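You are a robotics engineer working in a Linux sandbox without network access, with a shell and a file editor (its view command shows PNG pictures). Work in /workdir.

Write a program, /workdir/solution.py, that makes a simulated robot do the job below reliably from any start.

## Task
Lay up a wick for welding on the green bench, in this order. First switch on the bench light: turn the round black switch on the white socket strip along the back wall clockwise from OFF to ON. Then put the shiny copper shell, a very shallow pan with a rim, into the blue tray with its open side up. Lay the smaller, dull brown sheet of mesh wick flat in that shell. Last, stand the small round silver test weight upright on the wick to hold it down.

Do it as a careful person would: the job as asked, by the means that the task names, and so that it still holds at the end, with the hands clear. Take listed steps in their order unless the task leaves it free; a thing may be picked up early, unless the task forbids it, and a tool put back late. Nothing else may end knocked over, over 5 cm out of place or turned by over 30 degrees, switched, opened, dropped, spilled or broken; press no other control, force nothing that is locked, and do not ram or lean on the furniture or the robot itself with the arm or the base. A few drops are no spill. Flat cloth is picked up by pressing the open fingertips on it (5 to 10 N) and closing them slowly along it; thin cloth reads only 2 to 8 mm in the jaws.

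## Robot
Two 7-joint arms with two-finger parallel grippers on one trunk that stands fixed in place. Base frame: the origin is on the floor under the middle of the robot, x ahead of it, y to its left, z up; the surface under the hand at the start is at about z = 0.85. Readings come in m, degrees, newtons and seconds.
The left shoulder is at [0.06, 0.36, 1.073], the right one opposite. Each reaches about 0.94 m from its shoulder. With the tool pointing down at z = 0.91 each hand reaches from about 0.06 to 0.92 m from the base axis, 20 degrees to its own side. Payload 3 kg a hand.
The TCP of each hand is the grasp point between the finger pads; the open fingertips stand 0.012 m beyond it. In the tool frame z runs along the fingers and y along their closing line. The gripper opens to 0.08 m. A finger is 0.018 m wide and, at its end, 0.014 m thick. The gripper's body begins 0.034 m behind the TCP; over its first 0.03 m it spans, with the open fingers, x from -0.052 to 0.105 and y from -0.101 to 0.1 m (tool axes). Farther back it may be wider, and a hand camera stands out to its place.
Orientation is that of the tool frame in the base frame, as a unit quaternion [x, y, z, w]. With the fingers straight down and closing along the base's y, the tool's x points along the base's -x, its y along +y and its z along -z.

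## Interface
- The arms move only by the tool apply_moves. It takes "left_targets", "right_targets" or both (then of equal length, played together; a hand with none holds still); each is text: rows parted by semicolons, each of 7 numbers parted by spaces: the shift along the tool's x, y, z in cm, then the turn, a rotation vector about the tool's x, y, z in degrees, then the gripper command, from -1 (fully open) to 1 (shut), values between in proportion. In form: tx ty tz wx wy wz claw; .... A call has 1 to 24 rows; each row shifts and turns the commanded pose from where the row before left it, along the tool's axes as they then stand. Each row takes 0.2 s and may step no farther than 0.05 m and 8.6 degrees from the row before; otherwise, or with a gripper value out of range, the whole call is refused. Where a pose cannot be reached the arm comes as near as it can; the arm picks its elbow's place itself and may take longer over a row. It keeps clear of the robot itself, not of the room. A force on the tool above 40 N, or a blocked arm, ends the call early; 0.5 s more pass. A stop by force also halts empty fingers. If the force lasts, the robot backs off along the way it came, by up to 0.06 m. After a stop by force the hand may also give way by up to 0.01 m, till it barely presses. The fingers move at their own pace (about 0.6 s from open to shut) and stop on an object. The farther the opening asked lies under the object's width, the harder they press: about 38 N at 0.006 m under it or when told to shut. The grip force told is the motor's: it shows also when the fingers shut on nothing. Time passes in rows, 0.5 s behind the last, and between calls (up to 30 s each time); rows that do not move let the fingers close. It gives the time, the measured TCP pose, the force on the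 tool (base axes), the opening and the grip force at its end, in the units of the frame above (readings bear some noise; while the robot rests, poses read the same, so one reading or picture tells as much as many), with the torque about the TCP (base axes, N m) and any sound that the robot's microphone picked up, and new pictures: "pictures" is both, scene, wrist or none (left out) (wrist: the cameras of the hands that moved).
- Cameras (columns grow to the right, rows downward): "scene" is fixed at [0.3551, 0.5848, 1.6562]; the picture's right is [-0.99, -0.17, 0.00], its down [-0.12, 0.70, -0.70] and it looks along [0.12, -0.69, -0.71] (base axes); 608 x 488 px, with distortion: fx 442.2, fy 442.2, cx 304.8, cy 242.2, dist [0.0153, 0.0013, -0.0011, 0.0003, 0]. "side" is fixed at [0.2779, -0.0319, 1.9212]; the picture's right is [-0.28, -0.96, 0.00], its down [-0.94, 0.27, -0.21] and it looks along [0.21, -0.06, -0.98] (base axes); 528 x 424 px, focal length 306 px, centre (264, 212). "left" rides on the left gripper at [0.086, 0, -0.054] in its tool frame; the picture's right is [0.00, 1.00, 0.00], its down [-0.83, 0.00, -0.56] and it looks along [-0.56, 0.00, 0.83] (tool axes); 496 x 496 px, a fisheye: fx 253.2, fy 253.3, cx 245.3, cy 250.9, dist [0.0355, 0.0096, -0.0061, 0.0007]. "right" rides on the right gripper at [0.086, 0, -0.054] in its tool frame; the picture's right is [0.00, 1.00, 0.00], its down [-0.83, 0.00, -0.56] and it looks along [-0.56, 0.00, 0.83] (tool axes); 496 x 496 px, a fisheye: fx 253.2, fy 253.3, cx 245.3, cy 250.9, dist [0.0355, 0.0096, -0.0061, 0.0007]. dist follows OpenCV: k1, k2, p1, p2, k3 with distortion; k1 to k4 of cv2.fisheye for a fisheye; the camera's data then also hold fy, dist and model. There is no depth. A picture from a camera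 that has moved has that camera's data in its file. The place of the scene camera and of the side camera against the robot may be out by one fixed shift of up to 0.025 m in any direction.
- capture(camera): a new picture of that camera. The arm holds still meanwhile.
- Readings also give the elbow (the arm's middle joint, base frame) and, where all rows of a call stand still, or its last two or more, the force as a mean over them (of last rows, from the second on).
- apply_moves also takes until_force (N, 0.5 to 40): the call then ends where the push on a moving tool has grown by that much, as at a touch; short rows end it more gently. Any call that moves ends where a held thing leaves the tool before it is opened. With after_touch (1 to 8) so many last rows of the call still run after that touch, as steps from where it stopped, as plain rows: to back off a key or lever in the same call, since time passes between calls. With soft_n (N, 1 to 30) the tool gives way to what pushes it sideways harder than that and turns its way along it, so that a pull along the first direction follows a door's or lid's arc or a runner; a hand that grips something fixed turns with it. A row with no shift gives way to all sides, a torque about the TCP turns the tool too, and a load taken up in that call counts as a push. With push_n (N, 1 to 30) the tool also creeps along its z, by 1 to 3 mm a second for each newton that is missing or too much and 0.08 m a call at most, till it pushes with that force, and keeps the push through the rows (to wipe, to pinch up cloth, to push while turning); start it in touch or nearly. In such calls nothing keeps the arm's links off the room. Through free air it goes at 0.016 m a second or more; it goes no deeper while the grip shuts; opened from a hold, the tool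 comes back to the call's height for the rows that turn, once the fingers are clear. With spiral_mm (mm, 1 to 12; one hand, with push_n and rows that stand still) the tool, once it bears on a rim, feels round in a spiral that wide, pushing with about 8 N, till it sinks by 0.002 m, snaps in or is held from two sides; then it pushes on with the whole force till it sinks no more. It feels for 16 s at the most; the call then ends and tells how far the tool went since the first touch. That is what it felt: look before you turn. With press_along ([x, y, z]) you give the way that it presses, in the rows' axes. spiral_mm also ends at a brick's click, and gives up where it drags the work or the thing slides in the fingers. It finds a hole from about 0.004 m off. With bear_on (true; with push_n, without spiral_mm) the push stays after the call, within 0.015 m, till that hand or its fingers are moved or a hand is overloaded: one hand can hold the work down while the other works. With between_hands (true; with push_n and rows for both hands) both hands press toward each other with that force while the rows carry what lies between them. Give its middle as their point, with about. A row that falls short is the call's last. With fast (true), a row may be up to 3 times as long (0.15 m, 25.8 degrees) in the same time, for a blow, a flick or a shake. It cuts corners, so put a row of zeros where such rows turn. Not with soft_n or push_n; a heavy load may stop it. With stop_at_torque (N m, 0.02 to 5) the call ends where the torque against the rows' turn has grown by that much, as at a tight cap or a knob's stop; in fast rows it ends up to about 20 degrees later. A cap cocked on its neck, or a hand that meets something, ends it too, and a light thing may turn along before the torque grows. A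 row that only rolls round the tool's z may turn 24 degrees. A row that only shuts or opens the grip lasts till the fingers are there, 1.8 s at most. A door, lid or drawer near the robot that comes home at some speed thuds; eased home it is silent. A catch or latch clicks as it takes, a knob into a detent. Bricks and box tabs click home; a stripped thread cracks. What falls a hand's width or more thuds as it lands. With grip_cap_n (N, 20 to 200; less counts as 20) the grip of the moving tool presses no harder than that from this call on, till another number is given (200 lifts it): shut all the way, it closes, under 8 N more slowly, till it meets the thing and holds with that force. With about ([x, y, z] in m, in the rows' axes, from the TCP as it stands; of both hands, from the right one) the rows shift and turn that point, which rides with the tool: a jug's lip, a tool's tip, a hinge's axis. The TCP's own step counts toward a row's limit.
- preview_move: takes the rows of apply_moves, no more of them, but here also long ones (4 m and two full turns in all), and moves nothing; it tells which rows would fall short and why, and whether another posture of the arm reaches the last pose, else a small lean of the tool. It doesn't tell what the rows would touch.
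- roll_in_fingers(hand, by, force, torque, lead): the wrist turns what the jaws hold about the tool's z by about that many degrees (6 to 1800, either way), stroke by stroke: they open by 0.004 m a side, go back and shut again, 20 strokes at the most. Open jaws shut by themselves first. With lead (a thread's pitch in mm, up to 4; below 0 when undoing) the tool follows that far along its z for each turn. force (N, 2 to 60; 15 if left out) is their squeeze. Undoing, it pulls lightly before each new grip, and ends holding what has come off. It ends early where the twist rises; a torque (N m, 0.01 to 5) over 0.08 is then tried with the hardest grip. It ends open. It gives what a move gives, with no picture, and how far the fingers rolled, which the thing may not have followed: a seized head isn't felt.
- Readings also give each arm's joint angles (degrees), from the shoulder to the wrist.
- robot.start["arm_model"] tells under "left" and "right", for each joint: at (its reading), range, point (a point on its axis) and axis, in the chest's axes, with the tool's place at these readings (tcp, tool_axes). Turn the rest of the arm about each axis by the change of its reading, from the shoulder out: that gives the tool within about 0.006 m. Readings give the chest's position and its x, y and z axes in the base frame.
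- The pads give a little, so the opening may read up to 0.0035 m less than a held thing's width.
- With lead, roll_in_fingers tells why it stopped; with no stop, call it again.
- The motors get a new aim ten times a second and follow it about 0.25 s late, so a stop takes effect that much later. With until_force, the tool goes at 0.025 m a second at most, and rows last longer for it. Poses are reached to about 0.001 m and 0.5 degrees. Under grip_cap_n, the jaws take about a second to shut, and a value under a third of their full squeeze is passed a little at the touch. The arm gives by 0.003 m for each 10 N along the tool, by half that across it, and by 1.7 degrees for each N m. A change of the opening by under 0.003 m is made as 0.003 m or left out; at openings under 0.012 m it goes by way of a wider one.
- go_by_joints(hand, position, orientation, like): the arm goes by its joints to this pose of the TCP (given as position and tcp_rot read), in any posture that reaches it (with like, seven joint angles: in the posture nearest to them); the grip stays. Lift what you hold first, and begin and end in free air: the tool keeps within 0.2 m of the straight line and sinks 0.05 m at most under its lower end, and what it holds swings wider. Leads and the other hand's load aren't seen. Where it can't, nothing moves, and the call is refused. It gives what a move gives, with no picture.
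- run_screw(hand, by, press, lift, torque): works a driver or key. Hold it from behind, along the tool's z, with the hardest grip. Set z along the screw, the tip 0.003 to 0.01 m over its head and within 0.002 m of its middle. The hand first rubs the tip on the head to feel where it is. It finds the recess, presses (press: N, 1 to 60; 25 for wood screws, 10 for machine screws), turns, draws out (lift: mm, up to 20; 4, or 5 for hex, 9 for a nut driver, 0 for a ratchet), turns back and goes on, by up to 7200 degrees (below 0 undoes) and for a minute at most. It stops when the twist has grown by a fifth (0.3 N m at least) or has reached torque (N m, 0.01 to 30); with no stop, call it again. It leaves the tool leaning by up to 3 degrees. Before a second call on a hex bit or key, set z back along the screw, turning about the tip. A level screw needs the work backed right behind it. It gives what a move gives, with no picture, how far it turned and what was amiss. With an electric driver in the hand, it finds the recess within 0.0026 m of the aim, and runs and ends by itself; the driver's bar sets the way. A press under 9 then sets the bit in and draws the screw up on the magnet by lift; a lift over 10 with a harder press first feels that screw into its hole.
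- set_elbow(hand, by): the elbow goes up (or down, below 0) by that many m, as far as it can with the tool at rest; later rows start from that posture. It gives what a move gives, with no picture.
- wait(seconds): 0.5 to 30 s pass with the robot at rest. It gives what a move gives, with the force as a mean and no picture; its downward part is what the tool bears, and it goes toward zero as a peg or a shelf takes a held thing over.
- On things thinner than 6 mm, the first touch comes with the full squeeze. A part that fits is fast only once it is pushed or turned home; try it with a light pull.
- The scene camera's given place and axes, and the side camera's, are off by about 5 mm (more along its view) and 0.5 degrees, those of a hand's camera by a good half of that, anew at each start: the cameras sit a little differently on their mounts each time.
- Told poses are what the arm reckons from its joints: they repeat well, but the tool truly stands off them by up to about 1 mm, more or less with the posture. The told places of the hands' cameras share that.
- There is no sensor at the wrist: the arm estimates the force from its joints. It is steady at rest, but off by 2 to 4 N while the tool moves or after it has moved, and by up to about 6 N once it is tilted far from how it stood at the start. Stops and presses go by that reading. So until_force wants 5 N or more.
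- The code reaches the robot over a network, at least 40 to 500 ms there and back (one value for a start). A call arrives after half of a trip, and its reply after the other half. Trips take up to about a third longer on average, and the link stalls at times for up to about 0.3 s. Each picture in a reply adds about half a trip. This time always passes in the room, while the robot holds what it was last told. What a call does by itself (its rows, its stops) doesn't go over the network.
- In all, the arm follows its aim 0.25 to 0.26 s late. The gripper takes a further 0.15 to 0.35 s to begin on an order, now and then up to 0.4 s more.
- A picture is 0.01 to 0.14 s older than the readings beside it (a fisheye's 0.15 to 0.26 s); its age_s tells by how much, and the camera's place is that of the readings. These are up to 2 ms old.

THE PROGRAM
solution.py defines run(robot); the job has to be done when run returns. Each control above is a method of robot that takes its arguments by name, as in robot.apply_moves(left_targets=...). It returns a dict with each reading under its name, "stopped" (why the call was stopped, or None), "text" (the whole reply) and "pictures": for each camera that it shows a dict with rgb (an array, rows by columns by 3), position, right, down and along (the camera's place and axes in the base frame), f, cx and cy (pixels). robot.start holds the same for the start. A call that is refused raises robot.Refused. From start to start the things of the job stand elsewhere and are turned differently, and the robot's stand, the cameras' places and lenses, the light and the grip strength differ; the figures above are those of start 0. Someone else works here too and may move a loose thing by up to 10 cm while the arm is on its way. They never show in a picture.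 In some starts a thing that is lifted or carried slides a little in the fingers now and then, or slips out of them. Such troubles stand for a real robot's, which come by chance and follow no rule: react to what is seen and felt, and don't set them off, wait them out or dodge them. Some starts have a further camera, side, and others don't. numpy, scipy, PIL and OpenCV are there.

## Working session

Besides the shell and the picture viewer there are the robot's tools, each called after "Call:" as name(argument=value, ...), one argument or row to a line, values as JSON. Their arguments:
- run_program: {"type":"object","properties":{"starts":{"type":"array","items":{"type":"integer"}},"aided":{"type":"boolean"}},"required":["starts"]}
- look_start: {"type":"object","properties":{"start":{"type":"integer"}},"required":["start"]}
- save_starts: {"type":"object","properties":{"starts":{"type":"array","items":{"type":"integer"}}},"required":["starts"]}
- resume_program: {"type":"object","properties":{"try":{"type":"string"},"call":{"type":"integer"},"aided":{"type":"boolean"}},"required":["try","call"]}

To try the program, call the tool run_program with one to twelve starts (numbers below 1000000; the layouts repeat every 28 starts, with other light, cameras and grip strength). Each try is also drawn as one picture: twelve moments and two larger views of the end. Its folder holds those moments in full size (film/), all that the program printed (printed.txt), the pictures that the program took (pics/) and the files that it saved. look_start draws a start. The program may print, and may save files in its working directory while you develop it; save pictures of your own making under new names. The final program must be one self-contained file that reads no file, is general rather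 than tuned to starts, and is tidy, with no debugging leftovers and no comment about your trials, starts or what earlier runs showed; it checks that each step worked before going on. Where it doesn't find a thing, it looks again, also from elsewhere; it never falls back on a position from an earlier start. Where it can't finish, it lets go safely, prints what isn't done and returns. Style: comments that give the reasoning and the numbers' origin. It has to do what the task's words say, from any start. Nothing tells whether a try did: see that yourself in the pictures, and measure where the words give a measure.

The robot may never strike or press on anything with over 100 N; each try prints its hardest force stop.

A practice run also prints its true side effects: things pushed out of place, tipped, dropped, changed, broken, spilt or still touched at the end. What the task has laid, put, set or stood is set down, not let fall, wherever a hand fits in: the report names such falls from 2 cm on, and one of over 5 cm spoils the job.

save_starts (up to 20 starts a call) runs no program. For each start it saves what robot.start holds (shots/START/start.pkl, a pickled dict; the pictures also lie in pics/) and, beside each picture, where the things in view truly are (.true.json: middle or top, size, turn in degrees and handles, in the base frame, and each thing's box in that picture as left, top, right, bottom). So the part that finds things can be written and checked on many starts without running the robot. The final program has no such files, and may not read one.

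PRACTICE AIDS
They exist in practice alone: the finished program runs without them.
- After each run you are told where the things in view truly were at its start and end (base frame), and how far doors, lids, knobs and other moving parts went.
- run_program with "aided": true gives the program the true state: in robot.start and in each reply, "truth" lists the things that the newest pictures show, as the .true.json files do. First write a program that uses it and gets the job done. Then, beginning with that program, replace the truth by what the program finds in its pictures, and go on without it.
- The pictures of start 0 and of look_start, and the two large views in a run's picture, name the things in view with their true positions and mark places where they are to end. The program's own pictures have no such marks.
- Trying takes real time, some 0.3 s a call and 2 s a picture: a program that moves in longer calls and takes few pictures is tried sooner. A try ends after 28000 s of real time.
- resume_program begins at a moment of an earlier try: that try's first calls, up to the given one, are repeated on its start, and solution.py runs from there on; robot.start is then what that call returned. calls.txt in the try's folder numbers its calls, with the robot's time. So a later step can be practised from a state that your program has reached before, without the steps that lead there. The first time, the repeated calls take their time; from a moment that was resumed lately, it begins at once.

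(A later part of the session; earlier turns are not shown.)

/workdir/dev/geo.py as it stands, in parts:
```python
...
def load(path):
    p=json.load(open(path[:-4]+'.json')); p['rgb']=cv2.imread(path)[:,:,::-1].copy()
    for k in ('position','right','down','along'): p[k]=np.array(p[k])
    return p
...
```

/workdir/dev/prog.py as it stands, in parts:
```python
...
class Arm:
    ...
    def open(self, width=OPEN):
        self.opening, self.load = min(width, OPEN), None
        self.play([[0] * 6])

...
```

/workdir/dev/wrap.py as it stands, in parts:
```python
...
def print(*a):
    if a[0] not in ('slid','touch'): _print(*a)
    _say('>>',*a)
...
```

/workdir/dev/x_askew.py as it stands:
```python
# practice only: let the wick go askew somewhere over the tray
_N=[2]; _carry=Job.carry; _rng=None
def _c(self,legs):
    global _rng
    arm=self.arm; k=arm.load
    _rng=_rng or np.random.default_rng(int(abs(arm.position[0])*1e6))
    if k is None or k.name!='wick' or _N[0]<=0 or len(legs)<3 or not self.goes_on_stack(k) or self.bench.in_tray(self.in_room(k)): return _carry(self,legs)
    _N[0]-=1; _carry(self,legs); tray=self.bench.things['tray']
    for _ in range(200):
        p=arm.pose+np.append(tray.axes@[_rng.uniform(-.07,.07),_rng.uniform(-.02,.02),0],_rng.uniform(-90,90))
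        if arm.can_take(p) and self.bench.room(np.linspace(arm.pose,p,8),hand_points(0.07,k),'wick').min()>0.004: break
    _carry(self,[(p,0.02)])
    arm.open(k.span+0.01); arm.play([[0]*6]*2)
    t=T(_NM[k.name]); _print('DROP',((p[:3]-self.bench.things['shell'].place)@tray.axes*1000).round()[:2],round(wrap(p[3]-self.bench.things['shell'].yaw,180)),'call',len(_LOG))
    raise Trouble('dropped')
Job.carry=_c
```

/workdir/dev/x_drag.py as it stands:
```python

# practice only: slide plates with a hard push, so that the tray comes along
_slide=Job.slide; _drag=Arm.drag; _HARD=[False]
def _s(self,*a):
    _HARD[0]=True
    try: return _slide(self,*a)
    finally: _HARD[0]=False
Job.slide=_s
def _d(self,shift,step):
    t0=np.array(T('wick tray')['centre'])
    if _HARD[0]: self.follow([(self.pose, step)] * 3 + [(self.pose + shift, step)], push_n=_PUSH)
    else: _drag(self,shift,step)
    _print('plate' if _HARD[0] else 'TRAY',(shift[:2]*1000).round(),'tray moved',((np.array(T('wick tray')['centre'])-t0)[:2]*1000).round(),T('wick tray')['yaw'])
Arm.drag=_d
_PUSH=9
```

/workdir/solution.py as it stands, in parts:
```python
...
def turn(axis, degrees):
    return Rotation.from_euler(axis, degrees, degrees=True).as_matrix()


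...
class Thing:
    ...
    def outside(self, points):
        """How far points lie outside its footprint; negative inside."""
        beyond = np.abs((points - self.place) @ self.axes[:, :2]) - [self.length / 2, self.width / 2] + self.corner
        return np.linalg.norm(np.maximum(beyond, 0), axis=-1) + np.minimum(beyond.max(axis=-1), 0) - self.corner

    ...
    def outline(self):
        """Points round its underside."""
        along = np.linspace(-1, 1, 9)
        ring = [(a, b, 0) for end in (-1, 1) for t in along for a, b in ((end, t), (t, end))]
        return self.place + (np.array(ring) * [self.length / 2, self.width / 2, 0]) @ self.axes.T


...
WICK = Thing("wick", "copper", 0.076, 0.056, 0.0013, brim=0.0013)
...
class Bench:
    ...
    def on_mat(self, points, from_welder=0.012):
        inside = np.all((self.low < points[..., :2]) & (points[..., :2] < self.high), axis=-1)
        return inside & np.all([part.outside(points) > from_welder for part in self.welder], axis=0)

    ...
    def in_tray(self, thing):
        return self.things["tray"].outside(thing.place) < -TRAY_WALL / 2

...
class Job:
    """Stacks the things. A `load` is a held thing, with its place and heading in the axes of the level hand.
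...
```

```bash
cd /workdir && grep -v "fit \|find \|confirm" runs/069_start19621/trace.txt | sed -E 's/ q\[[^]]*\]//' | cut -c1-170 | sed -n 10,48p; python3 - <<'EOF'
import pickle
L=pickle.load(open('/workdir/runs/069_start19621/log.pkl','rb'))
last=None
for i,e in enumerate(L):
    for l in e['text'].split('\n'):
        if l.startswith('stops so far') and l!=last: print(i,l); last=l
EOF
```

```text
  [12] 210 apply r [ 0.4927 -0.0585  0.9345] F[1 1 1] w0.0800
  [13] 211 apply r [ 0.4926 -0.0586  0.9345] F[1 1 1] w0.0800
     update_on_shell True [49.6  1.8  0. ] err [-1.3  2.4] z-3.0 y-1.1 tilt18 
     update_leaning True err [-0.4 -0.3] z-3.0 y2.0 tilt18 
     next_action ##### step wick: wick (array([ 0.4802, -0.06  ,  0.854 ]), 175.0)
  [14] 216 apply r [ 0.4914 -0.0587  1.0998] F[ 1  0 -1] w0.0800
  [15] 217 go_by l [0.3102 0.5399 1.2199] F[1 1 1] w0.0800
  [16] 222 go_by r [ 0.4245 -0.0579  1.1199] F[ 3  1 -1] w0.0800
  [17] 224 apply r [ 0.424  -0.059   0.9353] F[1 0 0] w0.0349
  [18] 226 apply r [ 0.4253 -0.0588  0.902 ] F[3 0 2] w0.0160
  [19] 227 apply r [ 0.4254 -0.0589  0.9021] F[3 1 2] w0.0160
  [20] 229 apply r [ 0.4248 -0.0583  0.8893] F[ 0 -1  2] w0.0160 stopped in row 8 (right hand): the force on the tool passed its limit at 40 N (the reading
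  [21] 230 apply r [ 0.4246 -0.0582  0.8868] F[3 1 2] w0.0160 stopped in row 1 (right hand): the force on the tool passed its limit at 40 N (the reading
  [22] 232 apply r [ 0.4244 -0.0579  0.8881] F[1 2 1] w0.0160 stopped in row 1 (right hand): the force on the tool passed its limit at 40 N (the reading
  [23] 232 apply r [ 0.4243 -0.0577  0.8872] F[2 0 1] w0.0160
  [24] 234 apply r [ 0.4246 -0.0578  0.8879] F[2 0 1] w0.0160 stopped in row 2 (right hand): the force on the tool passed its limit at 40 N (the reading
  [25] 235 apply r [ 0.4251 -0.0579  0.9079] F[ 2  0 -2] w0.0160
  [26] 236 apply r [ 0.4242 -0.0582  0.935 ] F[ 4  0 -1] w0.0160
  [27] 238 apply r [ 0.4205 -0.0548  0.9346] F[2 0 0] w0.0797
  [28] 238 apply r [ 0.4206 -0.0548  0.9346] F[2 0 0] w0.0797
     update_on_shell True [70.9  2.6  0. ] err [-16.5   3.5] z-3.0 y-3.9 tilt17 
     update_leaning True err [-12.1  -1. ] z-3.0 y2.0 tilt17 
     next_action ##### step wick: wick (array([ 0.4901, -0.0594,  0.854 ]), 175.0)
  [29] 243 apply r [ 0.4029 -0.0558  0.9354] F[3 0 1] w0.0598
  [30] 245 apply r [ 0.4027 -0.0563  0.9021] F[1 1 2] w0.0160
  [31] 246 apply r [ 0.4026 -0.0564  0.9021] F[1 1 1] w0.0160
  [32] 248 apply r [ 0.4025 -0.0562  0.8912] F[1 1 1] w0.0157 stopped in row 5 (right hand): the force on the tool passed its limit at 40 N (the reading
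  [33] 249 apply r [ 0.4019 -0.0564  0.8904] F[1 0 0] w0.0160 stopped in row 3 (right hand): the force on the tool changed by as much as was asked; the 
  [34] 250 apply r [ 0.402  -0.0563  0.8904] F[1 0 0] w0.0160
>> With the wick: the wick isn't under the fingertips
  [35] 252 apply r [ 0.4024 -0.0566  0.9102] F[ 2  0 -2] w0.0160
  [36] 253 apply r [ 0.403  -0.0558  0.9357] F[2 1 0] w0.0160
  [37] 254 apply r [ 0.364  -0.0531  0.9347] F[3 0 0] w0.0800
  [38] 255 apply r [ 0.364  -0.0531  0.9347] F[3 0 0] w0.0800
  [39] 257 apply r [ 0.3636 -0.053   1.0204] F[ 2  0 -3] w0.0800
  [40] 258 apply r [ 0.3636 -0.053   1.0199] F[ 2  0 -3] w0.0800
  [41] 259 apply r [ 0.4303 -0.0533  0.9354] F[0 0 1] w0.0800
  [42] 260 apply r [ 0.4301 -0.0535  0.9351] F[0 0 0] w0.0800
     update_on_shell True [28.4 16.6  3.5] err [-0.5 -1.6] z0.5 y-0.0 tilt0 
20 stops so far: 1, the hardest at 40 N
21 stops so far: 2, the hardest at 40 N
22 stops so far: 3, the hardest at 40 N
24 stops so far: 4, the hardest at 40 N
32 stops so far: 5, the hardest at 40 N
```

```bash
cd /workdir && cat > dev/x_force.py <<'EOF'

# practice only: pretend that the tray has been dragged
_rev=Job.review; _DONE=[False]
def _r(self,kind):
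    _rev(self,kind); b=self.bench
    if not _DONE[0] and kind is WICK and b.in_tray(b.things['wick']):
        _DONE[0]=True; tray=b.things['tray']; rng=np.random.default_rng(int(tray.yaw*100)%1000)
        for _ in range(200):
            d=0.03*turn('z',rng.uniform(0,360))[:,0]; o=replace(tray,place=tray.place-d).outline()
            if b.on_mat(o).all() and b.things['weight'].outside(o).min()>0.03: self.dragged=d; _print('FORCED',(d[:2]*1000).round()); break
Job.review=_r
_pb=Job.put_tray_back
def _p(self):
    _pb(self); _print('left',(self.dragged[:2]*1000).round())
Job.put_tray_back=_p
EOF
(cat src/z_dbg.py dev/x_askew.py; sed -n '/^_slide=/,$p' dev/x_drag.py | sed 's/_PUSH=9/_PUSH=4/'; cat dev/x_force.py) > dev/x_tmp.py && sh dev/build.sh dev/x_tmp.py && python3 -m py_compile solution.py
```

```text
(no output)
```

Call:
run_program(
  starts=[19621,16808,19611,19615,19620,19626],
  aided=true,
)

```text
start 19621: the program ran to its end; ended at 421 s after 228 calls; force stops 1, the hardest at 40 N; side effects: none; picture: runs/070_start19621/film.png
truly, at the start (base frame, m): wick bench light switch middle [0.979, -0.07, 1.05], turned to 0.0 degrees (shut 0.0, open 90.0); clean shell middle [0.517, -0.286, 0.852], turned -127.0 degrees; wick tray top [0.481, -0.06, 0.854], turned 83.0 degrees; mesh wick middle [0.313, -0.05, 0.851], turned -61.0 degrees; test weight middle [0.324, 0.075, 0.872], turned 168.0 degrees; spot welder ram middle [0.685, -0.5, 1.049], slid to -0.0 (shut 0.0, open 0.04); spot welder lever middle [0.723, -0.551, 1.172], turned to -0.0 degrees (shut 0.0, open 75.0); spot welder power switch middle [0.598, -0.27, 0.91], turned to 0.0 degrees (shut 0.0, open 90.0); wick tray middle [0.481, -0.06, 0.864], turned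 83.0 degrees
truly, at the end (base frame, m): wick bench light switch middle [0.979, -0.07, 1.05], turned to 90.0 degrees (shut 0.0, open 90.0); clean shell middle [0.501, -0.082, 0.856], turned 170.0 degrees; wick tray top [0.499, -0.081, 0.854], turned 79.0 degrees; mesh wick middle [0.501, -0.084, 0.858], turned -10.0 degrees; test weight middle [0.501, -0.081, 0.881], turned 173.0 degrees; wick tray middle [0.499, -0.081, 0.864], turned 79.0 degrees; spot welder power switch middle [0.598, -0.27, 0.91], turned to 0.0 degrees (shut 0.0, open 90.0); contact thermometer middle [0.425, 0.714, 0.862], turned 70.0 degrees
truly, parts that move: wick bench light switch turns from 0 (shut) to 90 (open) degrees: 0 at the start, 0 to 90 on the way, 90 at the end; spot welder ram slides from 0 (shut) to 40 (open) mm: -0 at the start, -0 to -0 on the way, -0 at the end; spot welder lever turns from 0 (shut) to 75 (open) degrees: -0 at the start, -0 to -0 on the way, -0 at the end; spot welder power switch turns from 0 (shut) to 90 (open) degrees: 0 at the start, 0 to 0 on the way, 0 at the end; wick bench shells drawer slides from 0 (shut) to 384 (open) mm: 0 at the start, 0 to 0 on the way, 0 at the end; wick bench powder drawer slides from 0 (shut) to 384 (open) mm: 0 at the start, 0 to 0 on the way, 0 at the end
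plate [-10.   0.] tray moved [0. 0.] 83.0
With the wick: the wick slipped out of the fingers
DROP [ 33. -30.] 33 call 140
With the wick: dropped
FORCED [-22.  21.]
TRAY [ 22. -21.] tray moved [ 3. -3.] 83.0
left [-20.  18.]
plate [-23. -22.] tray moved [0. 0.] 83.0
TRAY [ 20. -18.] tray moved [ 15. -18.] 79.0
left [-4. -1.]
With the wick: the wick slipped out of the fingers
END wick [-0.3  2.   2. ] yaw 0 tilt 0 | weight [ 0.5 -3.  23. ] tilt 0 | shell [-1. -2. -8.] 0
Done: the light switched on, the shell in the tray, the wick in the shell, the weight upright on the wick

start 16808: the program ran to its end; ended at 292 s after 140 calls; force stops 0; side effects: none; picture: runs/070_start16808/film.png
truly, at the start (base frame, m): wick bench light switch middle [0.929, -0.02, 1.05], turned to 0.0 degrees (shut 0.0, open 90.0); clean shell middle [0.394, -0.194, 0.852], turned -79.0 degrees; wick tray top [0.475, -0.008, 0.854], turned -103.0 degrees; mesh wick middle [0.317, 0.062, 0.851], turned 161.0 degrees; test weight middle [0.263, -0.019, 0.872], turned -31.0 degrees; spot welder ram middle [0.635, -0.45, 1.049], slid to -0.0 (shut 0.0, open 0.04); spot welder lever middle [0.673, -0.501, 1.172], turned to -0.0 degrees (shut 0.0, open 75.0); spot welder power switch middle [0.548, -0.22, 0.91], turned to 0.0 degrees (shut 0.0, open 90.0); powder can middle [0.765, -0.319, 1.574], turned -92.0 degrees; powder can middle [0.764, -0.435, 1.574], turned -87.0 degrees
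truly, at the end (base frame, m): wick bench light switch middle [0.929, -0.02, 1.05], turned to 90.0 degrees (shut 0.0, open 90.0); clean shell middle [0.475, 0.039, 0.856], turned -13.0 degrees; wick tray top [0.483, 0.017, 0.854], turned -103.0 degrees; mesh wick middle [0.476, 0.039, 0.858], turned 165.0 degrees; test weight middle [0.477, 0.039, 0.881], turned -29.0 degrees; wick tray middle [0.483, 0.017, 0.864], turned -103.0 degrees; spot welder power switch middle [0.548, -0.22, 0.91], turned to 0.0 degrees (shut 0.0, open 90.0); spot welder lever middle [0.673, -0.501, 1.172], turned to -0.0 degrees (shut 0.0, open 75.0); spot welder ram middle [0.635, -0.45, 1.049], slid to -0.0 (shut 0.0, open 0.04); hand brush middle [0.29, -0.811, 0.889], turned 90.0 degrees; powder spoon middle [0.39, -0.73, 0.857], turned -10.0 degrees
truly, parts that move: wick bench light switch turns from 0 (shut) to 90 (open) degrees: 0 at the start, 0 to 90 on the way, 90 at the end; spot welder ram slides from 0 (shut) to 40 (open) mm: -0 at the start, -0 to -0 on the way, -0 at the end; spot welder lever turns from 0 (shut) to 75 (open) degrees: -0 at the start, -0 to -0 on the way, -0 at the end; spot welder power switch turns from 0 (shut) to 90 (open) degrees: 0 at the start, 0 to 0 on the way, 0 at the end; wick bench shells drawer slides from 0 (shut) to 384 (open) mm: 0 at the start, 0 to 0 on the way, 0 at the end; wick bench powder drawer slides from 0 (shut) to 384 (open) mm: 0 at the start, 0 to 0 on the way, 0 at the end
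plate [12. -7.] tray moved [0. 0.] -103.0
DROP [52. -4.] -1 call 85
With the wick: dropped
FORCED [ -8. -29.]
TRAY [ 8. 29.] tray moved [ 8. 25.] -103.0
left [-0. -3.]
plate [  8. -52.] tray moved [0. 0.] -103.0
plate [-0. -4.] tray moved [0. 0.] -103.0
END wick [1.  0.2 2. ] yaw -2 tilt 0 | weight [ 1.   0.2 23. ] tilt 0 | shell [-20. -13.  -8.] 0
Done: the light switched on, the shell in the tray, the wick in the shell, the weight upright on the wick

start 19611: the program ran to its end; ended at 416 s after 188 calls; force stops 1, the hardest at 40 N; side effects: none; picture: runs/070_start19611/film.png
truly, at the start (base frame, m): wick bench light switch middle [0.929, -0.02, 1.05], turned to 0.0 degrees (shut 0.0, open 90.0); clean shell middle [0.445, -0.198, 0.852], turned -95.0 degrees; wick tray top [0.433, 0.182, 0.854], turned 29.0 degrees; mesh wick middle [0.266, -0.158, 0.851], turned 174.0 degrees; test weight middle [0.357, -0.026, 0.872], turned -123.0 degrees; spot welder lever middle [0.673, -0.501, 1.172], turned to -0.0 degrees (shut 0.0, open 75.0); spot welder ram middle [0.635, -0.45, 1.049], slid to -0.0 (shut 0.0, open 0.04); spot welder power switch middle [0.548, -0.22, 0.91], turned to 0.0 degrees (shut 0.0, open 90.0); wick tray middle [0.433, 0.182, 0.864], turned 29.0 degrees
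truly, at the end (base frame, m): wick bench light switch middle [0.929, -0.02, 1.05], turned to 90.0 degrees (shut 0.0, open 90.0); clean shell middle [0.427, 0.167, 0.856], turned -60.0 degrees; wick tray top [0.425, 0.168, 0.854], turned 30.0 degrees; mesh wick middle [0.428, 0.168, 0.858], turned 121.0 degrees; test weight middle [0.427, 0.168, 0.881], turned -123.0 degrees; wick tray middle [0.425, 0.168, 0.864], turned 30.0 degrees; spot welder lever middle [0.673, -0.501, 1.172], turned to -0.0 degrees (shut 0.0, open 75.0); spot welder ram middle [0.635, -0.45, 1.049], slid to -0.0 (shut 0.0, open 0.04); hand brush middle [0.29, -0.811, 0.889], turned 90.0 degrees; spot welder power switch middle [0.548, -0.22, 0.91], turned to 0.0 degrees (shut 0.0, open 90.0); powder spoon middle [0.39, -0.73, 0.857], turned -10.0 degrees
truly, parts that move: wick bench light switch turns from 0 (shut) to 90 (open) degrees: 0 at the start, 0 to 90 on the way, 90 at the end; spot welder lever turns from 0 (shut) to 75 (open) degrees: -0 at the start, -0 to -0 on the way, -0 at the end; spot welder ram slides from 0 (shut) to 40 (open) mm: -0 at the start, -0 to -0 on the way, -0 at the end; spot welder power switch turns from 0 (shut) to 90 (open) degrees: 0 at the start, 0 to 0 on the way, 0 at the end; wick bench shells drawer slides from 0 (shut) to 384 (open) mm: 0 at the start, 0 to 0 on the way, 0 at the end
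plate [-32.  18.] tray moved [0. 0.] 29.0
With the wick: the wick slipped out of the fingers
DROP [39.  7.] -40 call 114
With the wick: dropped
FORCED [14. 27.]
TRAY [-14. -27.] tray moved [ -8. -14.] 30.0
left [ 8. 13.]
plate [-29. -22.] tray moved [0. 0.] 30.0
plate [-2. -3.] tray moved [0. 0.] 30.0
END wick [-0.4  1.4  2. ] yaw 1 tilt 0 | weight [-0.5 -0.9 23. ] tilt 0 | shell [ 1. -2. -8.] 0
Done: the light switched on, the shell in the tray, the wick in the shell, the weight upright on the wick

start 19615: the program ran to its end; ended at 1009 s after 534 calls; force stops 3, the hardest at 40 N; side effects: none; picture: runs/070_start19615/film.png
truly, at the start (base frame, m): wick bench light switch middle [0.929, -0.02, 1.05], turned to 0.0 degrees (shut 0.0, open 90.0); clean shell middle [0.277, -0.155, 0.852], turned 100.0 degrees; wick tray top [0.487, 0.16, 0.854], turned 167.0 degrees; mesh wick middle [0.329, -0.054, 0.851], turned 44.0 degrees; test weight middle [0.323, 0.024, 0.872], turned 168.0 degrees; spot welder lever middle [0.673, -0.501, 1.172], turned to -0.0 degrees (shut 0.0, open 75.0); spot welder ram middle [0.635, -0.45, 1.049], slid to -0.0 (shut 0.0, open 0.04); spot welder power switch middle [0.548, -0.22, 0.91], turned to 0.0 degrees (shut 0.0, open 90.0); wick tray middle [0.487, 0.16, 0.864], turned 167.0 degrees; mesh roll middle [0.76, -0.092, 1.6], turned -87.0 degrees
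truly, at the end (base frame, m): wick bench light switch middle [0.929, -0.02, 1.05], turned to 90.0 degrees (shut 0.0, open 90.0); clean shell middle [0.461, 0.158, 0.856], turned 68.0 degrees; wick tray top [0.496, 0.152, 0.854], turned 168.0 degrees; mesh wick middle [0.461, 0.156, 0.858], turned 68.0 degrees; test weight middle [0.461, 0.158, 0.881], turned 101.0 degrees; wick tray middle [0.496, 0.152, 0.864], turned 168.0 degrees; spot welder lever middle [0.673, -0.501, 1.172], turned to -0.0 degrees (shut 0.0, open 75.0); spot welder ram middle [0.635, -0.45, 1.049], slid to -0.0 (shut 0.0, open 0.04); spot welder power switch middle [0.548, -0.22, 0.91], turned to 0.0 degrees (shut 0.0, open 90.0); hand brush middle [0.29, -0.811, 0.889], turned 90.0 degrees; powder spoon middle [0.39, -0.73, 0.857], turned -10.0 degrees
truly, parts that move: wick bench light switch turns from 0 (shut) to 90 (open) degrees: 0 at the start, 0 to 90 on the way, 90 at the end; spot welder lever turns from 0 (shut) to 75 (open) degrees: -0 at the start, -0 to -0 on the way, -0 at the end; spot welder ram slides from 0 (shut) to 40 (open) mm: -0 at the start, -0 to -0 on the way, -0 at the end; spot welder power switch turns from 0 (shut) to 90 (open) degrees: 0 at the start, 0 to 0 on the way, 0 at the end
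With the shell: the shell isn't where it was seen
DROP [-56.  -8.] -28 call 78
With the wick: dropped
FORCED [-21.  22.]
left [-21.  22.]
plate [-62.  -0.] tray moved [0. 0.] 167.0
With the tray: the fingertips didn't come down on its floor
left [-20.  21.]
plate [44. -2.] tray moved [0. 0.] 167.0
TRAY [ 20. -21.] tray moved [10. -7.] 168.0
left [-11.  14.]
plate [-60.  -2.] tray moved [0. 0.] 168.0
plate [-8. -3.] tray moved [0. 0.] 168.0
With the weight: the shell isn't where it was seen
plate [-7. -3.] tray moved [-1. -1.] 168.0
With the weight: the shell isn't where it was seen
With the weight: the shell isn't where it was seen
With the weight: the shell isn't where it was seen
With the weight: the shell isn't where it was seen
With the weight: the weight isn't where it was seen
plate [64. -6.] tray moved [0. 0.] 168.0
With the wick: the fingertips didn't reach the ground beside the wick
plate [-35.   9.] tray moved [0. 1.] 168.0
plate [17.  0.] tray moved [0. 0.] 168.0
DROP [-67.  27.] -11 call 468
With the wick: dropped
plate [21.  6.] tray moved [0. 0.] 168.0
plate [6. 6.] tray moved [0. 0.] 168.0
END wick [-1.9 -0.7  2. ] yaw 0 tilt 0 | weight [ 1.9  0.7 23. ] tilt 0 | shell [35.  1. -8.] 0
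Done: the light switched on, the shell in the tray, the wick in the shell, the weight upright on the wick

start 19620: the program ran to its end; ended at 296 s after 140 calls; force stops 0; side effects: none; picture: runs/070_start19620/film.png
truly, at the start (base frame, m): wick bench light switch middle [0.929, -0.07, 1.05], turned to 0.0 degrees (shut 0.0, open 90.0); clean shell middle [0.343, -0.42, 0.852], turned 67.0 degrees; wick tray top [0.5, -0.049, 0.855], turned -80.0 degrees; mesh wick middle [0.324, -0.175, 0.851], turned 134.0 degrees; test weight middle [0.391, 0.186, 0.872], turned 91.0 degrees; spot welder lever middle [0.674, -0.551, 1.172], turned to -0.0 degrees (shut 0.0, open 75.0); spot welder ram middle [0.635, -0.5, 1.049], slid to -0.0 (shut 0.0, open 0.04); spot welder power switch middle [0.548, -0.27, 0.91], turned to 0.0 degrees (shut 0.0, open 90.0); powder can middle [0.764, -0.249, 1.574], turned -88.0 degrees
truly, at the end (base frame, m): wick bench light switch middle [0.929, -0.07, 1.05], turned to 90.0 degrees (shut 0.0, open 90.0); clean shell middle [0.484, -0.028, 0.856], turned 10.0 degrees; wick tray top [0.501, -0.051, 0.855], turned -79.0 degrees; mesh wick middle [0.485, -0.028, 0.859], turned -170.0 degrees; test weight middle [0.485, -0.028, 0.881], turned 82.0 degrees; wick tray middle [0.501, -0.051, 0.865], turned -79.0 degrees; spot welder power switch middle [0.548, -0.27, 0.91], turned to 0.0 degrees (shut 0.0, open 90.0); contact thermometer middle [0.375, 0.714, 0.862], turned 70.0 degrees
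truly, parts that move: wick bench light switch turns from 0 (shut) to 90 (open) degrees: 0 at the start, 0 to 90 on the way, 90 at the end; spot welder lever turns from 0 (shut) to 75 (open) degrees: -0 at the start, -0 to -0 on the way, -0 at the end; spot welder ram slides from 0 (shut) to 40 (open) mm: -0 at the start, -0 to -0 on the way, -0 at the end; spot welder power switch turns from 0 (shut) to 90 (open) degrees: 0 at the start, 0 to 0 on the way, 0 at the end; wick bench shells drawer slides from 0 (shut) to 384 (open) mm: 0 at the start, 0 to 0 on the way, 0 at the end
DROP [-16.  13.] 48 call 72
With the wick: dropped
plate [11. 17.] tray moved [0. 1.] -79.0
With the weight: the weight isn't where it was seen
END wick [ 1.  -0.2  3. ] yaw 0 tilt 1 | weight [ 0.  0. 22.] tilt 1 | shell [-26. -12.  -9.] 1
Done: the light switched on, the shell in the tray, the wick in the shell, the weight upright on the wick

start 19626: the program ran to its end; ended at 293 s after 168 calls; force stops 0; side effects: none; picture: runs/070_start19626/film.png
truly, at the start (base frame, m): wick bench light switch middle [0.929, 0.03, 1.05], turned to 0.0 degrees (shut 0.0, open 90.0); clean shell middle [0.33, -0.317, 0.852], turned 74.0 degrees; wick tray top [0.472, -0.136, 0.854], turned -86.0 degrees; mesh wick middle [0.274, -0.016, 0.851], turned -61.0 degrees; test weight middle [0.382, 0.239, 0.872], turned 97.0 degrees; spot welder lever middle [0.674, -0.451, 1.172], turned to -0.0 degrees (shut 0.0, open 75.0); spot welder ram middle [0.635, -0.4, 1.049], slid to -0.0 (shut 0.0, open 0.04); spot welder power switch middle [0.548, -0.17, 0.91], turned to 0.0 degrees (shut 0.0, open 90.0); mesh roll middle [0.759, 0.17, 1.6], turned -91.0 degrees; mesh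 roll middle [0.76, 0.066, 1.6], turned -90.0 degrees
truly, at the end (base frame, m): wick bench light switch middle [0.929, 0.03, 1.05], turned to 90.0 degrees (shut 0.0, open 90.0); clean shell middle [0.459, -0.118, 0.856], turned -177.0 degrees; wick tray top [0.472, -0.136, 0.854], turned -86.0 degrees; mesh wick middle [0.458, -0.118, 0.858], turned 4.0 degrees; test weight middle [0.459, -0.117, 0.881], turned 56.0 degrees; spot welder power switch middle [0.548, -0.17, 0.91], turned to 0.0 degrees (shut 0.0, open 90.0); wick tray middle [0.472, -0.136, 0.864], turned -86.0 degrees; spot welder ram middle [0.635, -0.4, 1.049], slid to -0.0 (shut 0.0, open 0.04); spot welder lever middle [0.674, -0.451, 1.172], turned to -0.0 degrees (shut 0.0, open 75.0); contact thermometer middle [0.375, 0.814, 0.862], turned 70.0 degrees
truly, parts that move: wick bench light switch turns from 0 (shut) to 90 (open) degrees: 0 at the start, 0 to 90 on the way, 90 at the end; spot welder lever turns from 0 (shut) to 75 (open) degrees: -0 at the start, -0 to -0 on the way, -0 at the end; spot welder ram slides from 0 (shut) to 40 (open) mm: -0 at the start, -0 to -0 on the way, -0 at the end; spot welder power switch turns from 0 (shut) to 90 (open) degrees: 0 at the start, 0 to 0 on the way, 0 at the end; wick bench shells drawer slides from 0 (shut) to 384 (open) mm: 0 at the start, 0 to 0 on the way, 0 at the end
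With the shell: the shell slipped out of the fingers
With the shell: the shell slipped out of the fingers
With the shell: the shell slipped out of the fingers
With the wick: the wick slipped out of the fingers
plate [ 11. -26.] tray moved [0. 0.] -86.0
plate [ 2. -4.] tray moved [0. 0.] -86.0
END wick [ 1.  -0.1  2. ] yaw 1 tilt 0 | weight [-1.1 -0.9 23. ] tilt 0 | shell [-19. -12.  -8.] 0
Done: the light switched on, the shell in the tray, the wick in the shell, the weight upright on the wick
```

```bash
cd /workdir; ls; ls dev src; wc -l dev/prog.py final_v4.py solution.py; grep -n "def drag" -A40 dev/prog.py | head -120; grep -n "def put_tray_back" -A70 dev/prog.py
```

```text
__pycache__
dev
final_v1.py
final_v2.py
final_v3.py
final_v4.py
pics
runs
shots
solution.py
src
src_v1
src_v2
src_v3
src_v4
src_v5
src_v6
src_v7
src_v8
start0
dev:
__pycache__
a.txt
b.txt
build.sh
coll.py
coll2.py
diag1.py
diag2.py
ds.pkl
ds.py
e1.py
e2.py
e3.py
e4.py
e5.py
e6.py
ed1.py
ed10.py
ed11.py
ed12.py
ed13.py
ed2.py
ed3.py
ed4.py
ed5.py
ed6.py
ed7.py
ed8.py
ed9.py
geo.py
grips.npy
grips.py
held.py
held2.py
lay.pkl
lib0.py
log.py
m.png
m1.png
m_16803.png
m_19621.png
m_left.png
m_right.png
m_scene.png
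m_side.png
mkds.py
mont.py
moved.py
mp.py
off.py
prog.py
prog_old.py
stops.py
sub.py
summ.py
t1.py
t10.py
t11.py
t12.py
t13.py
t14.py
t15.py
t16.py
t17.py
t18.py
t19.py
t2.py
t20.py
t21.py
t22.py
t23.py
t23b.py
t24.py
t25.py
t26.py
t27.py
t28.py
t29.py
t3.py
t30.py
t31.py
t32.py
t4.py
t40.py
t41.py
t42.py
t43.py
t44.py
t45.py
t46.py
t47.py
t48.py
t49.py
t5.py
t50.py
t51.py
t52.py
t53.py
t54.py
t55.py
t56.py
t6.py
t60.py
t61.py
t62.py
t63.py
t64.pkl
t64.py
t7.py
t70.py
t71.py
t72.py
t73.py
t74.py
t75.py
t76.py
t77.py
t78.py
t79.py
t8.py
t80.py
t81.py
t82.py
t83.py
t84.py
t85.py
t86.py
t9.py
t90.py
t91.py
t92.py
t93.py
t94.py
t95.py
tr.py
tr.sh
up.pkl
why.sh
wrap.py
x_askew.py
x_drag.py
x_drop.py
x_force.py
x_grip.py
x_grip2.py
x_grip3.py
x_grip4.py
x_grip5.py
x_home.py
x_lean.py
x_lean2.py
x_res.py
x_slide.py
x_tip.py
x_tmp.py
x_topple.py
x_turn.py

src:
a_head.py
b_view.py
c_knob.py
d_things.py
e_arm.py
f_switch.py
g_bench.py
h_job.py
z_collect.py
z_dbg.py
  1630 dev/prog.py
  1593 final_v4.py
  1737 solution.py
  4960 total
689:    def drag(self, shift, step):
690-        """Presses the tips on what is under them and takes that along. The push builds up in three still rows."""
691-        self.follow([(self.pose, step)] * 3 + [(self.pose + shift, step)], push_n=4)
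692-
693-    def open(self, width=OPEN):
694-        self.opening, self.load = min(width, OPEN), None
695-        self.play([[0] * 6])
696-
697-    def shut(self, width, force):
698-        """Squeezes something of that width. On nothing, the jaws end plainly narrower."""
699-        self.opening = max(width - 0.012, 0)
700-        self.play([[0] * 6], grip_cap_n=force)
701-
702-    def holds(self, load):
703-        return self.squeeze > 5 and -0.004 < self.width - load.span < 0.002  # the pads give by up to 3.5 mm
704-
705-
706-# ---------------------------------------------------------------------------------------------- the switch, turned
707-
708-# How each hand comes at the knob: pitch, yaw, roll, and a posture in which the wrist passes 2 cm or more
709-# from the welder's box. The left wrist can only make the quarter turn with its camera on top.
710-KNOB_STANCES = {"left": (12, -10, 180, [38, 72, -52, 48, -35, -10, -93]),
711-                "right": (20, -6, 0, [50, 82, -75, 50, 50, 15, 25])}
712-CAMERA_IN_TOOL = np.array([0.086, 0.0, -0.054])
713-ON_SLANT = 35  # the pointer rests in a detent, at -45 or +45, so anything past this is ON
714-
715-
716-def inspect_knob(arm, foot, offset):
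717-    """Reads the knob with the camera at `offset` from its foot, looking from under the fingers."""
718-    *_, roll, like = KNOB_STANCES[arm.side]
719-    axes = stance(-6, 25)
720-    arm.jump(foot + offset - axes @ CAMERA_IN_TOOL, axes, [*like[:6], like[6] + roll])
721-    return read_knob(arm.view(), foot)
722-
723-
724-def measure_knob(arm, foot):
725-    """The knob's foot on the strip and its pointer's slant, from three close views."""
726-    pointers = []
727-    for offset in ([-0.26, 0, 0.07], [-0.19, 0.06, 0.02], [-0.17, 0, 0]):
728-        ((origin, sight), pointer), slant = inspect_knob(arm, foot, offset)
729-        pointers.append(pointer)
1422:    def put_tray_back(self):
1423-        """Slides the dragged tray back, with the tips on its bare floor. With no room for them, it is left for now."""
1424-        bench, after, tray = self.bench, copy(self.bench), self.bench.things["tray"]
1425-        after.things = {name: replace(thing, place=thing.place - self.dragged * bench.in_tray(thing))
1426-                        for name, thing in bench.things.items()}
1427-        shift, width, ways = np.append(-self.dragged, 0), 0.03, []
1428-        for arm, x, turned in itertools.product(self.arms, np.linspace(-0.075, 0.075, 11), range(0, 360, 30)):
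1429-            start = np.append(tray.place + tray.axes @ [x, 0, TRAY_FLOOR - BENCH + TIP], tray.yaw + turned)
1430-            room = min(bench.room(start, hand_points(width))[0], after.room(start + shift, hand_points(width))[0])
1431-            strain = sum(arm.strain(pose, pose[3]) for pose in (start, start + shift)) + (arm is not self.arm)
1432-            if room > 0.004 and strain < np.inf:  # the nearer to its middle, the less the tray will turn
1433-                ways.append((0.002 * strain + 0.1 * abs(x) - min(room, ROOMY), arm, start))
1434-        if not ways or bench.leans(bench.things["shell"]) or bench.leans(bench.things["wick"]):
1435-            return
1436-        _, arm, start = min(ways, key=lambda way: way[0])
1437-        try:
1438-            self.travel(arm, raised(start, LOOKING - start[2]), width)
1439-            arm.go(raised(start, 0.035), until_force=8)
1440-            if abs(arm.touch_down(start)) > 0.0025:
1441-                raise Trouble("the fingertips didn't come down on its floor")
1442-            arm.drag(shift, 0.004)
1443-            bench.things = after.things
1444-        except Trouble as trouble:
1445-            print("With the tray:", trouble)
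1446-        self.review(WICK if bench.in_tray(bench.things["wick"]) else SHELL)
1447-        self.dragged += bench.things["tray"].place - tray.place
1448-
1449-    def righting_pose(self, arm, weight, spare=0.0):
1450-        """The grip from which an arm can stand the toppled weight up, or None. The camera has to be over its knob."""
1451-        pose = np.append(weight.place - 0.002 * weight.axes[:, 0] + GRIP_HEIGHT["weight"] * UP, weight.yaw + 180)
1452-        # The arm can lean the hand any way at middling reach, except back to itself or toward the other shoulder.
1453-        wrist = weight.place - 0.2 * weight.axes[:, 0]
1454-        twist = wrap(arm.sign * (pose[3] - arm.bearing(pose)))
1455-        able = (-70 < twist < 130 and 0.42 + spare < arm.reach(pose) < 0.63 - spare
1456-                and min(wrist[0] - 0.15, self.other(arm).reach(wrist) - 0.26) > spare)
1457-        return pose if able and self.bench.room(pose, righting_points(), "weight")[0] > 0.006 + spare else None
1458-
1459-    def lay_aside(self, weight):
1460-        """Lays the toppled weight a hand's width away, or as near to that as it can be stood up."""
1461-        places = plan_grid(self.bench.low + 0.06, self.bench.high - 0.03, 0.03, BENCH).reshape(-1, 3)
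1462-        places = sorted(places[self.bench.on_mat(places)], key=lambda place: abs(apart(place, weight.place) - 0.1))
1463-        spots = ((arm, replace(weight, place=place, yaw=arm.bearing(place) + 180 + arm.sign * twist))
1464-                 for place in places for arm in self.arms for twist in (-45, 0, 60, 105))
1465-        good = ((spot.place, spot.yaw, 0) for arm, spot in spots if self.righting_pose(arm, spot, 0.015) is not None)
1466-        self.aside = list(itertools.islice(good, 20))
1467-        if not self.aside:
1468-            raise Trouble("there is no room to stand the weight up")
1469-        self.move(WEIGHT)
1470-
1471-    def stand_up(self):
1472-        """Stands the toppled weight up. Where that can't be done or has failed, it first lays it somewhere better."""
1473-        view = self.look_at(self.bench.things["weight"].place, LOOKING)
1474-        if view:
1475-            self.bench.update(view, WEIGHT)
1476-        weight = self.bench.things["weight"]
1477-        if not weight.toppled:
1478-            return
1479-        ways = [(arm, self.righting_pose(arm, weight)) for arm in self.arms]
1480-        ways = [(arm, pose) for arm, pose in ways if pose is not None and self.tries(arm, pose) < 2]
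1481-        if not ways:
1482-            return self.lay_aside(weight)
1483-        self.approach(WEIGHT, *ways[0])
1484-        arm, behind = self.arm, GRIP_HEIGHT["weight"] - weight.height / 2  # how far the TCP is from the weight's axis
1485-        pivot, yaw, (first, last) = arm.position - behind * UP, arm.yaw, RIGHTING_PITCHES
1486-
1487-        def lean(pitch, lift, **options):
1488-            axes = stance(yaw, pitch)
1489-            arm.glide(pivot + lift * UP - behind * axes[:, 2], axes, **options)
1490-            if apart(arm.axes[:, 2], axes[:, 2]) > np.radians(4):
1491-                raise Trouble("the hand couldn't lean far enough")
1492-
```

```bash
cd /workdir; cat runs/070_start19615/printed.txt | head -60; wc -l runs/070_start19615/trace.txt; grep -n "isn't where it was seen" -B25 -A8 dev/prog.py | head -120
```

```text
With the shell: the shell isn't where it was seen
DROP [-56.  -8.] -28 call 78
With the wick: dropped
FORCED [-21.  22.]
left [-21.  22.]
plate [-62.  -0.] tray moved [0. 0.] 167.0
With the tray: the fingertips didn't come down on its floor
left [-20.  21.]
plate [44. -2.] tray moved [0. 0.] 167.0
TRAY [ 20. -21.] tray moved [10. -7.] 168.0
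left [-11.  14.]
plate [-60.  -2.] tray moved [0. 0.] 168.0
plate [-8. -3.] tray moved [0. 0.] 168.0
With the weight: the shell isn't where it was seen
plate [-7. -3.] tray moved [-1. -1.] 168.0
With the weight: the shell isn't where it was seen
With the weight: the shell isn't where it was seen
With the weight: the shell isn't where it was seen
With the weight: the shell isn't where it was seen
With the weight: the weight isn't where it was seen
plate [64. -6.] tray moved [0. 0.] 168.0
With the wick: the fingertips didn't reach the ground beside the wick
plate [-35.   9.] tray moved [0. 1.] 168.0
plate [17.  0.] tray moved [0. 0.] 168.0
DROP [-67.  27.] -11 call 468
With the wick: dropped
plate [21.  6.] tray moved [0. 0.] 168.0
plate [6. 6.] tray moved [0. 0.] 168.0
END wick [-1.9 -0.7  2. ] yaw 0 tilt 0 | weight [ 1.9  0.7 23. ] tilt 0 | shell [35.  1. -8.] 0
Done: the light switched on, the shell in the tray, the wick in the shell, the weight upright on the wick
1002 runs/070_start19615/trace.txt
1204-                onward = [arm.strain(end, end[3]) + abs(arm.unwind(end[3], end) - arm.unwind(yaw, pose)) / 300
1205-                          for end in ends]
1206-                strain = self.strain(arm, pose) + min(onward, default=np.inf)
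1207-                ways.append((0.002 * strain + 0.004 * blind + 0.15 * abs(shift) - room, room, arm, pose))
1208-        price, *way = min(ways, key=lambda way: way[0])
1209-        return way if price < np.inf else (-np.inf, None, None)
1210-
1211-    def approach(self, kind, arm, pose):
1212-        """Brings the open jaws round a thing. They come down in stages, and it is measured anew at each."""
1213-        bench, thing = self.bench, self.bench.things[kind.name]
1214-        self.tried.append((arm, pose[3]))
1215-        self.travel(arm, raised(pose, 0.10), jaws(as_held(thing, pose).span))
1216-        for height in (0.04, 0) if kind is WEIGHT else (0.04, 0.008, 0):  # from lower down, its top is seen edge-on
1217-            view, first = arm.bench_view(), height == 0.04
1218-            for other in (TRAY, WEIGHT) if first else ():
1219-                known = bench.things[other.name]
1220-                near = other is not kind and view.shows(known) and known.outside(arm.position) < 0.15
1221-                if near and not bench.confirm(view, other):  # a wide search might prefer a glint on the shell
1222-                    bench.update(view, other)
1223-            look = bench.update if first and not thing.toppled else bench.confirm  # low down, the tray may hide a side
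1224-            seen, before, thing = look(view, kind), thing, bench.things[kind.name]
1225-            turned = wrap(thing.yaw - before.yaw, 180)
1226-            pose = np.append(thing.place + turn("z", turned) @ (pose[:3] - before.place), pose[3] + turned)
1227-            if (not seen or thing.toppled != before.toppled or abs(turned) > 6 or self.room_to_grip(thing, pose) < 0
1228-                    or apart(thing.place, before.place) > 0.015):
1229:                raise Trouble(f"the {kind.name} isn't where it was seen")
1230-            arm.go(raised(pose, arm.position[2] - pose[2]))
1231-            if first:
1232-                arm.go(raised(pose, height))
1233-            elif height or kind is WEIGHT:
1234-                arm.go(raised(pose, height), step=0.01, until_force=8)
1235-        if kind is not WEIGHT:  # thin things are gripped with the tips on the ground
1236-            if abs(arm.touch_down(pose)) > 0.0025:
1237-                raise Trouble(f"the fingertips didn't reach the ground beside the {kind.name}")
--
1291-    def is_over(self, pose):
1292-        return apart(pose[:2], self.arm.position[:2]) < 0.008 and abs(pose[3] - self.arm.yaw) < 5
1293-
1294-    def way_over(self, load, pose):
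1295-        """The legs that lift the load and carry it, level and round whatever is in the way, to over a pose."""
1296-        start = self.arm.at_height(CARRY - load.place[2])
1297-        corners = self.bench.route(self.arm, start, raised(pose, start[2] - pose[2]), load)
1298-        step = 0.02 if load.name == "weight" else 0.04  # should the weight slip, it mustn't be driven into the tray
1299-        return [(start, 0.015), *((corner, step) for corner in corners)]
1300-
1301-    def carry(self, legs):
1302-        stopped = self.arm.follow(legs)
1303-        if stopped:
1304-            raise Trouble(f"the {self.arm.side} hand was stopped on its way: {stopped}")
1305-
1306-    def aim(self, load):
1307-        """Measures what the load goes on, and follows it if it has been moved. Gives the setting pose."""
1308-        arm, bench = self.arm, self.bench
1309-        below = TRAY if load.name == "shell" else SHELL
1310-        for _ in range(3):
1311-            if self.goes_on_stack(load) and not bench.confirm(self.view_past(load), below):
1312-                arm.go(self.stand_back(arm.pose, hand_points(load.span, load), load.name))
1313-                view = self.view_past(load)
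1314-                bench.update(view, TRAY)
1315-                if not bench.update(view, below):
1316:                    raise Trouble(f"the {below.name} isn't where it was seen")
1317-            pose = self.setting_pose(load)
1318-            if self.is_over(pose):
1319-                return pose
1320-            self.carry(self.way_over(load, pose))
1321-        raise Trouble(f"the {load.name} couldn't be brought over its place")
1322-
1323-    def move(self, kind):
1324-        """Takes a thing to its place. If that goes wrong while it is held, it is put back where it lay."""
--
1368-            end = np.append(np.append(place[:2], thing.place[2]) + turn("z", turned) @ touch, heading + turned)
1369-            if thing.outside(start[:3] + np.outer(tips, stance(heading)[:, 1])).max() < -inset:
1370-                room = min(bench.room(np.linspace(start, end, 5), points, "shell", "wick").min(), enough)
1371-                # Leaning inside the tray, it follows the tips best if they are near the wall. Leaning outside, it
1372-                # would push the tray if they were. So the touch is as far out from the tray's middle as may be.
1373-                price = 0.2 * np.hypot(x, y) - room - 0.6 * leans * tray.outside(start[:3])
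1374-                for arm in self.arms:
1375-                    if room > 0 and arm.can_take([*end[:3], arm.unwind(heading, start) + turned]):
1376-                        strain = self.strain(arm, start) + (arm is not self.arm) + abs(wrap(heading - arm.yaw)) / 180
1377-                        ways.append((price + 0.002 * strain, arm, start, end))
1378-        price, *way = min(ways, key=lambda way: way[0], default=[np.inf])
1379-        if price == np.inf:
1380-            raise Trouble(f"there is no room to slide the {thing.name}")
1381-        return way
1382-
1383-    def slide(self, thing, place, yaw):
1384-        """Slides a plate to a place and heading, under both fingertips."""
1385-        bench, turned = self.bench, wrap(yaw - thing.yaw, 180)
1386-        step = 0.0015 if bench.leans(thing) else 0.004  # off a wall, slowly enough for the tips to sink with it
1387-        arm, start, end = self.best_slide(thing, place, turned)
1388-        self.tried.append((arm, start[3]))
1389-        self.travel(arm, raised(start, LOOKING - start[2]), sliding_jaws(thing, turned))
1390-        arm.go(raised(start, 0.035), until_force=8)
1391-        bench.update(arm.bench_view(), KINDS[thing.name])
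1392-        if apart(bench.things[thing.name].place, thing.place) > 0.02:
1393:            raise Trouble(f"the {thing.name} isn't where it was seen")
1394-        arm.touch_down(start)
1395-        between = arm.position + plan_grid((-0.008, -0.004), (0.008, 0.004), 0.002, TIP) @ arm.axes.T
1396-        if arm.bench_view().share("copper", between) < 0.3:  # bare tips would take the tray along
1397-            raise Trouble(f"the {thing.name} isn't under the fingertips")
1398-        arm.drag(end - start, step)  # the pads grip the plate better than the ground does
1399-        bench.note(replace(thing, place=place, yaw=thing.yaw + turned))
1400-
1401-    def slide_goal(self, thing, merit):
```

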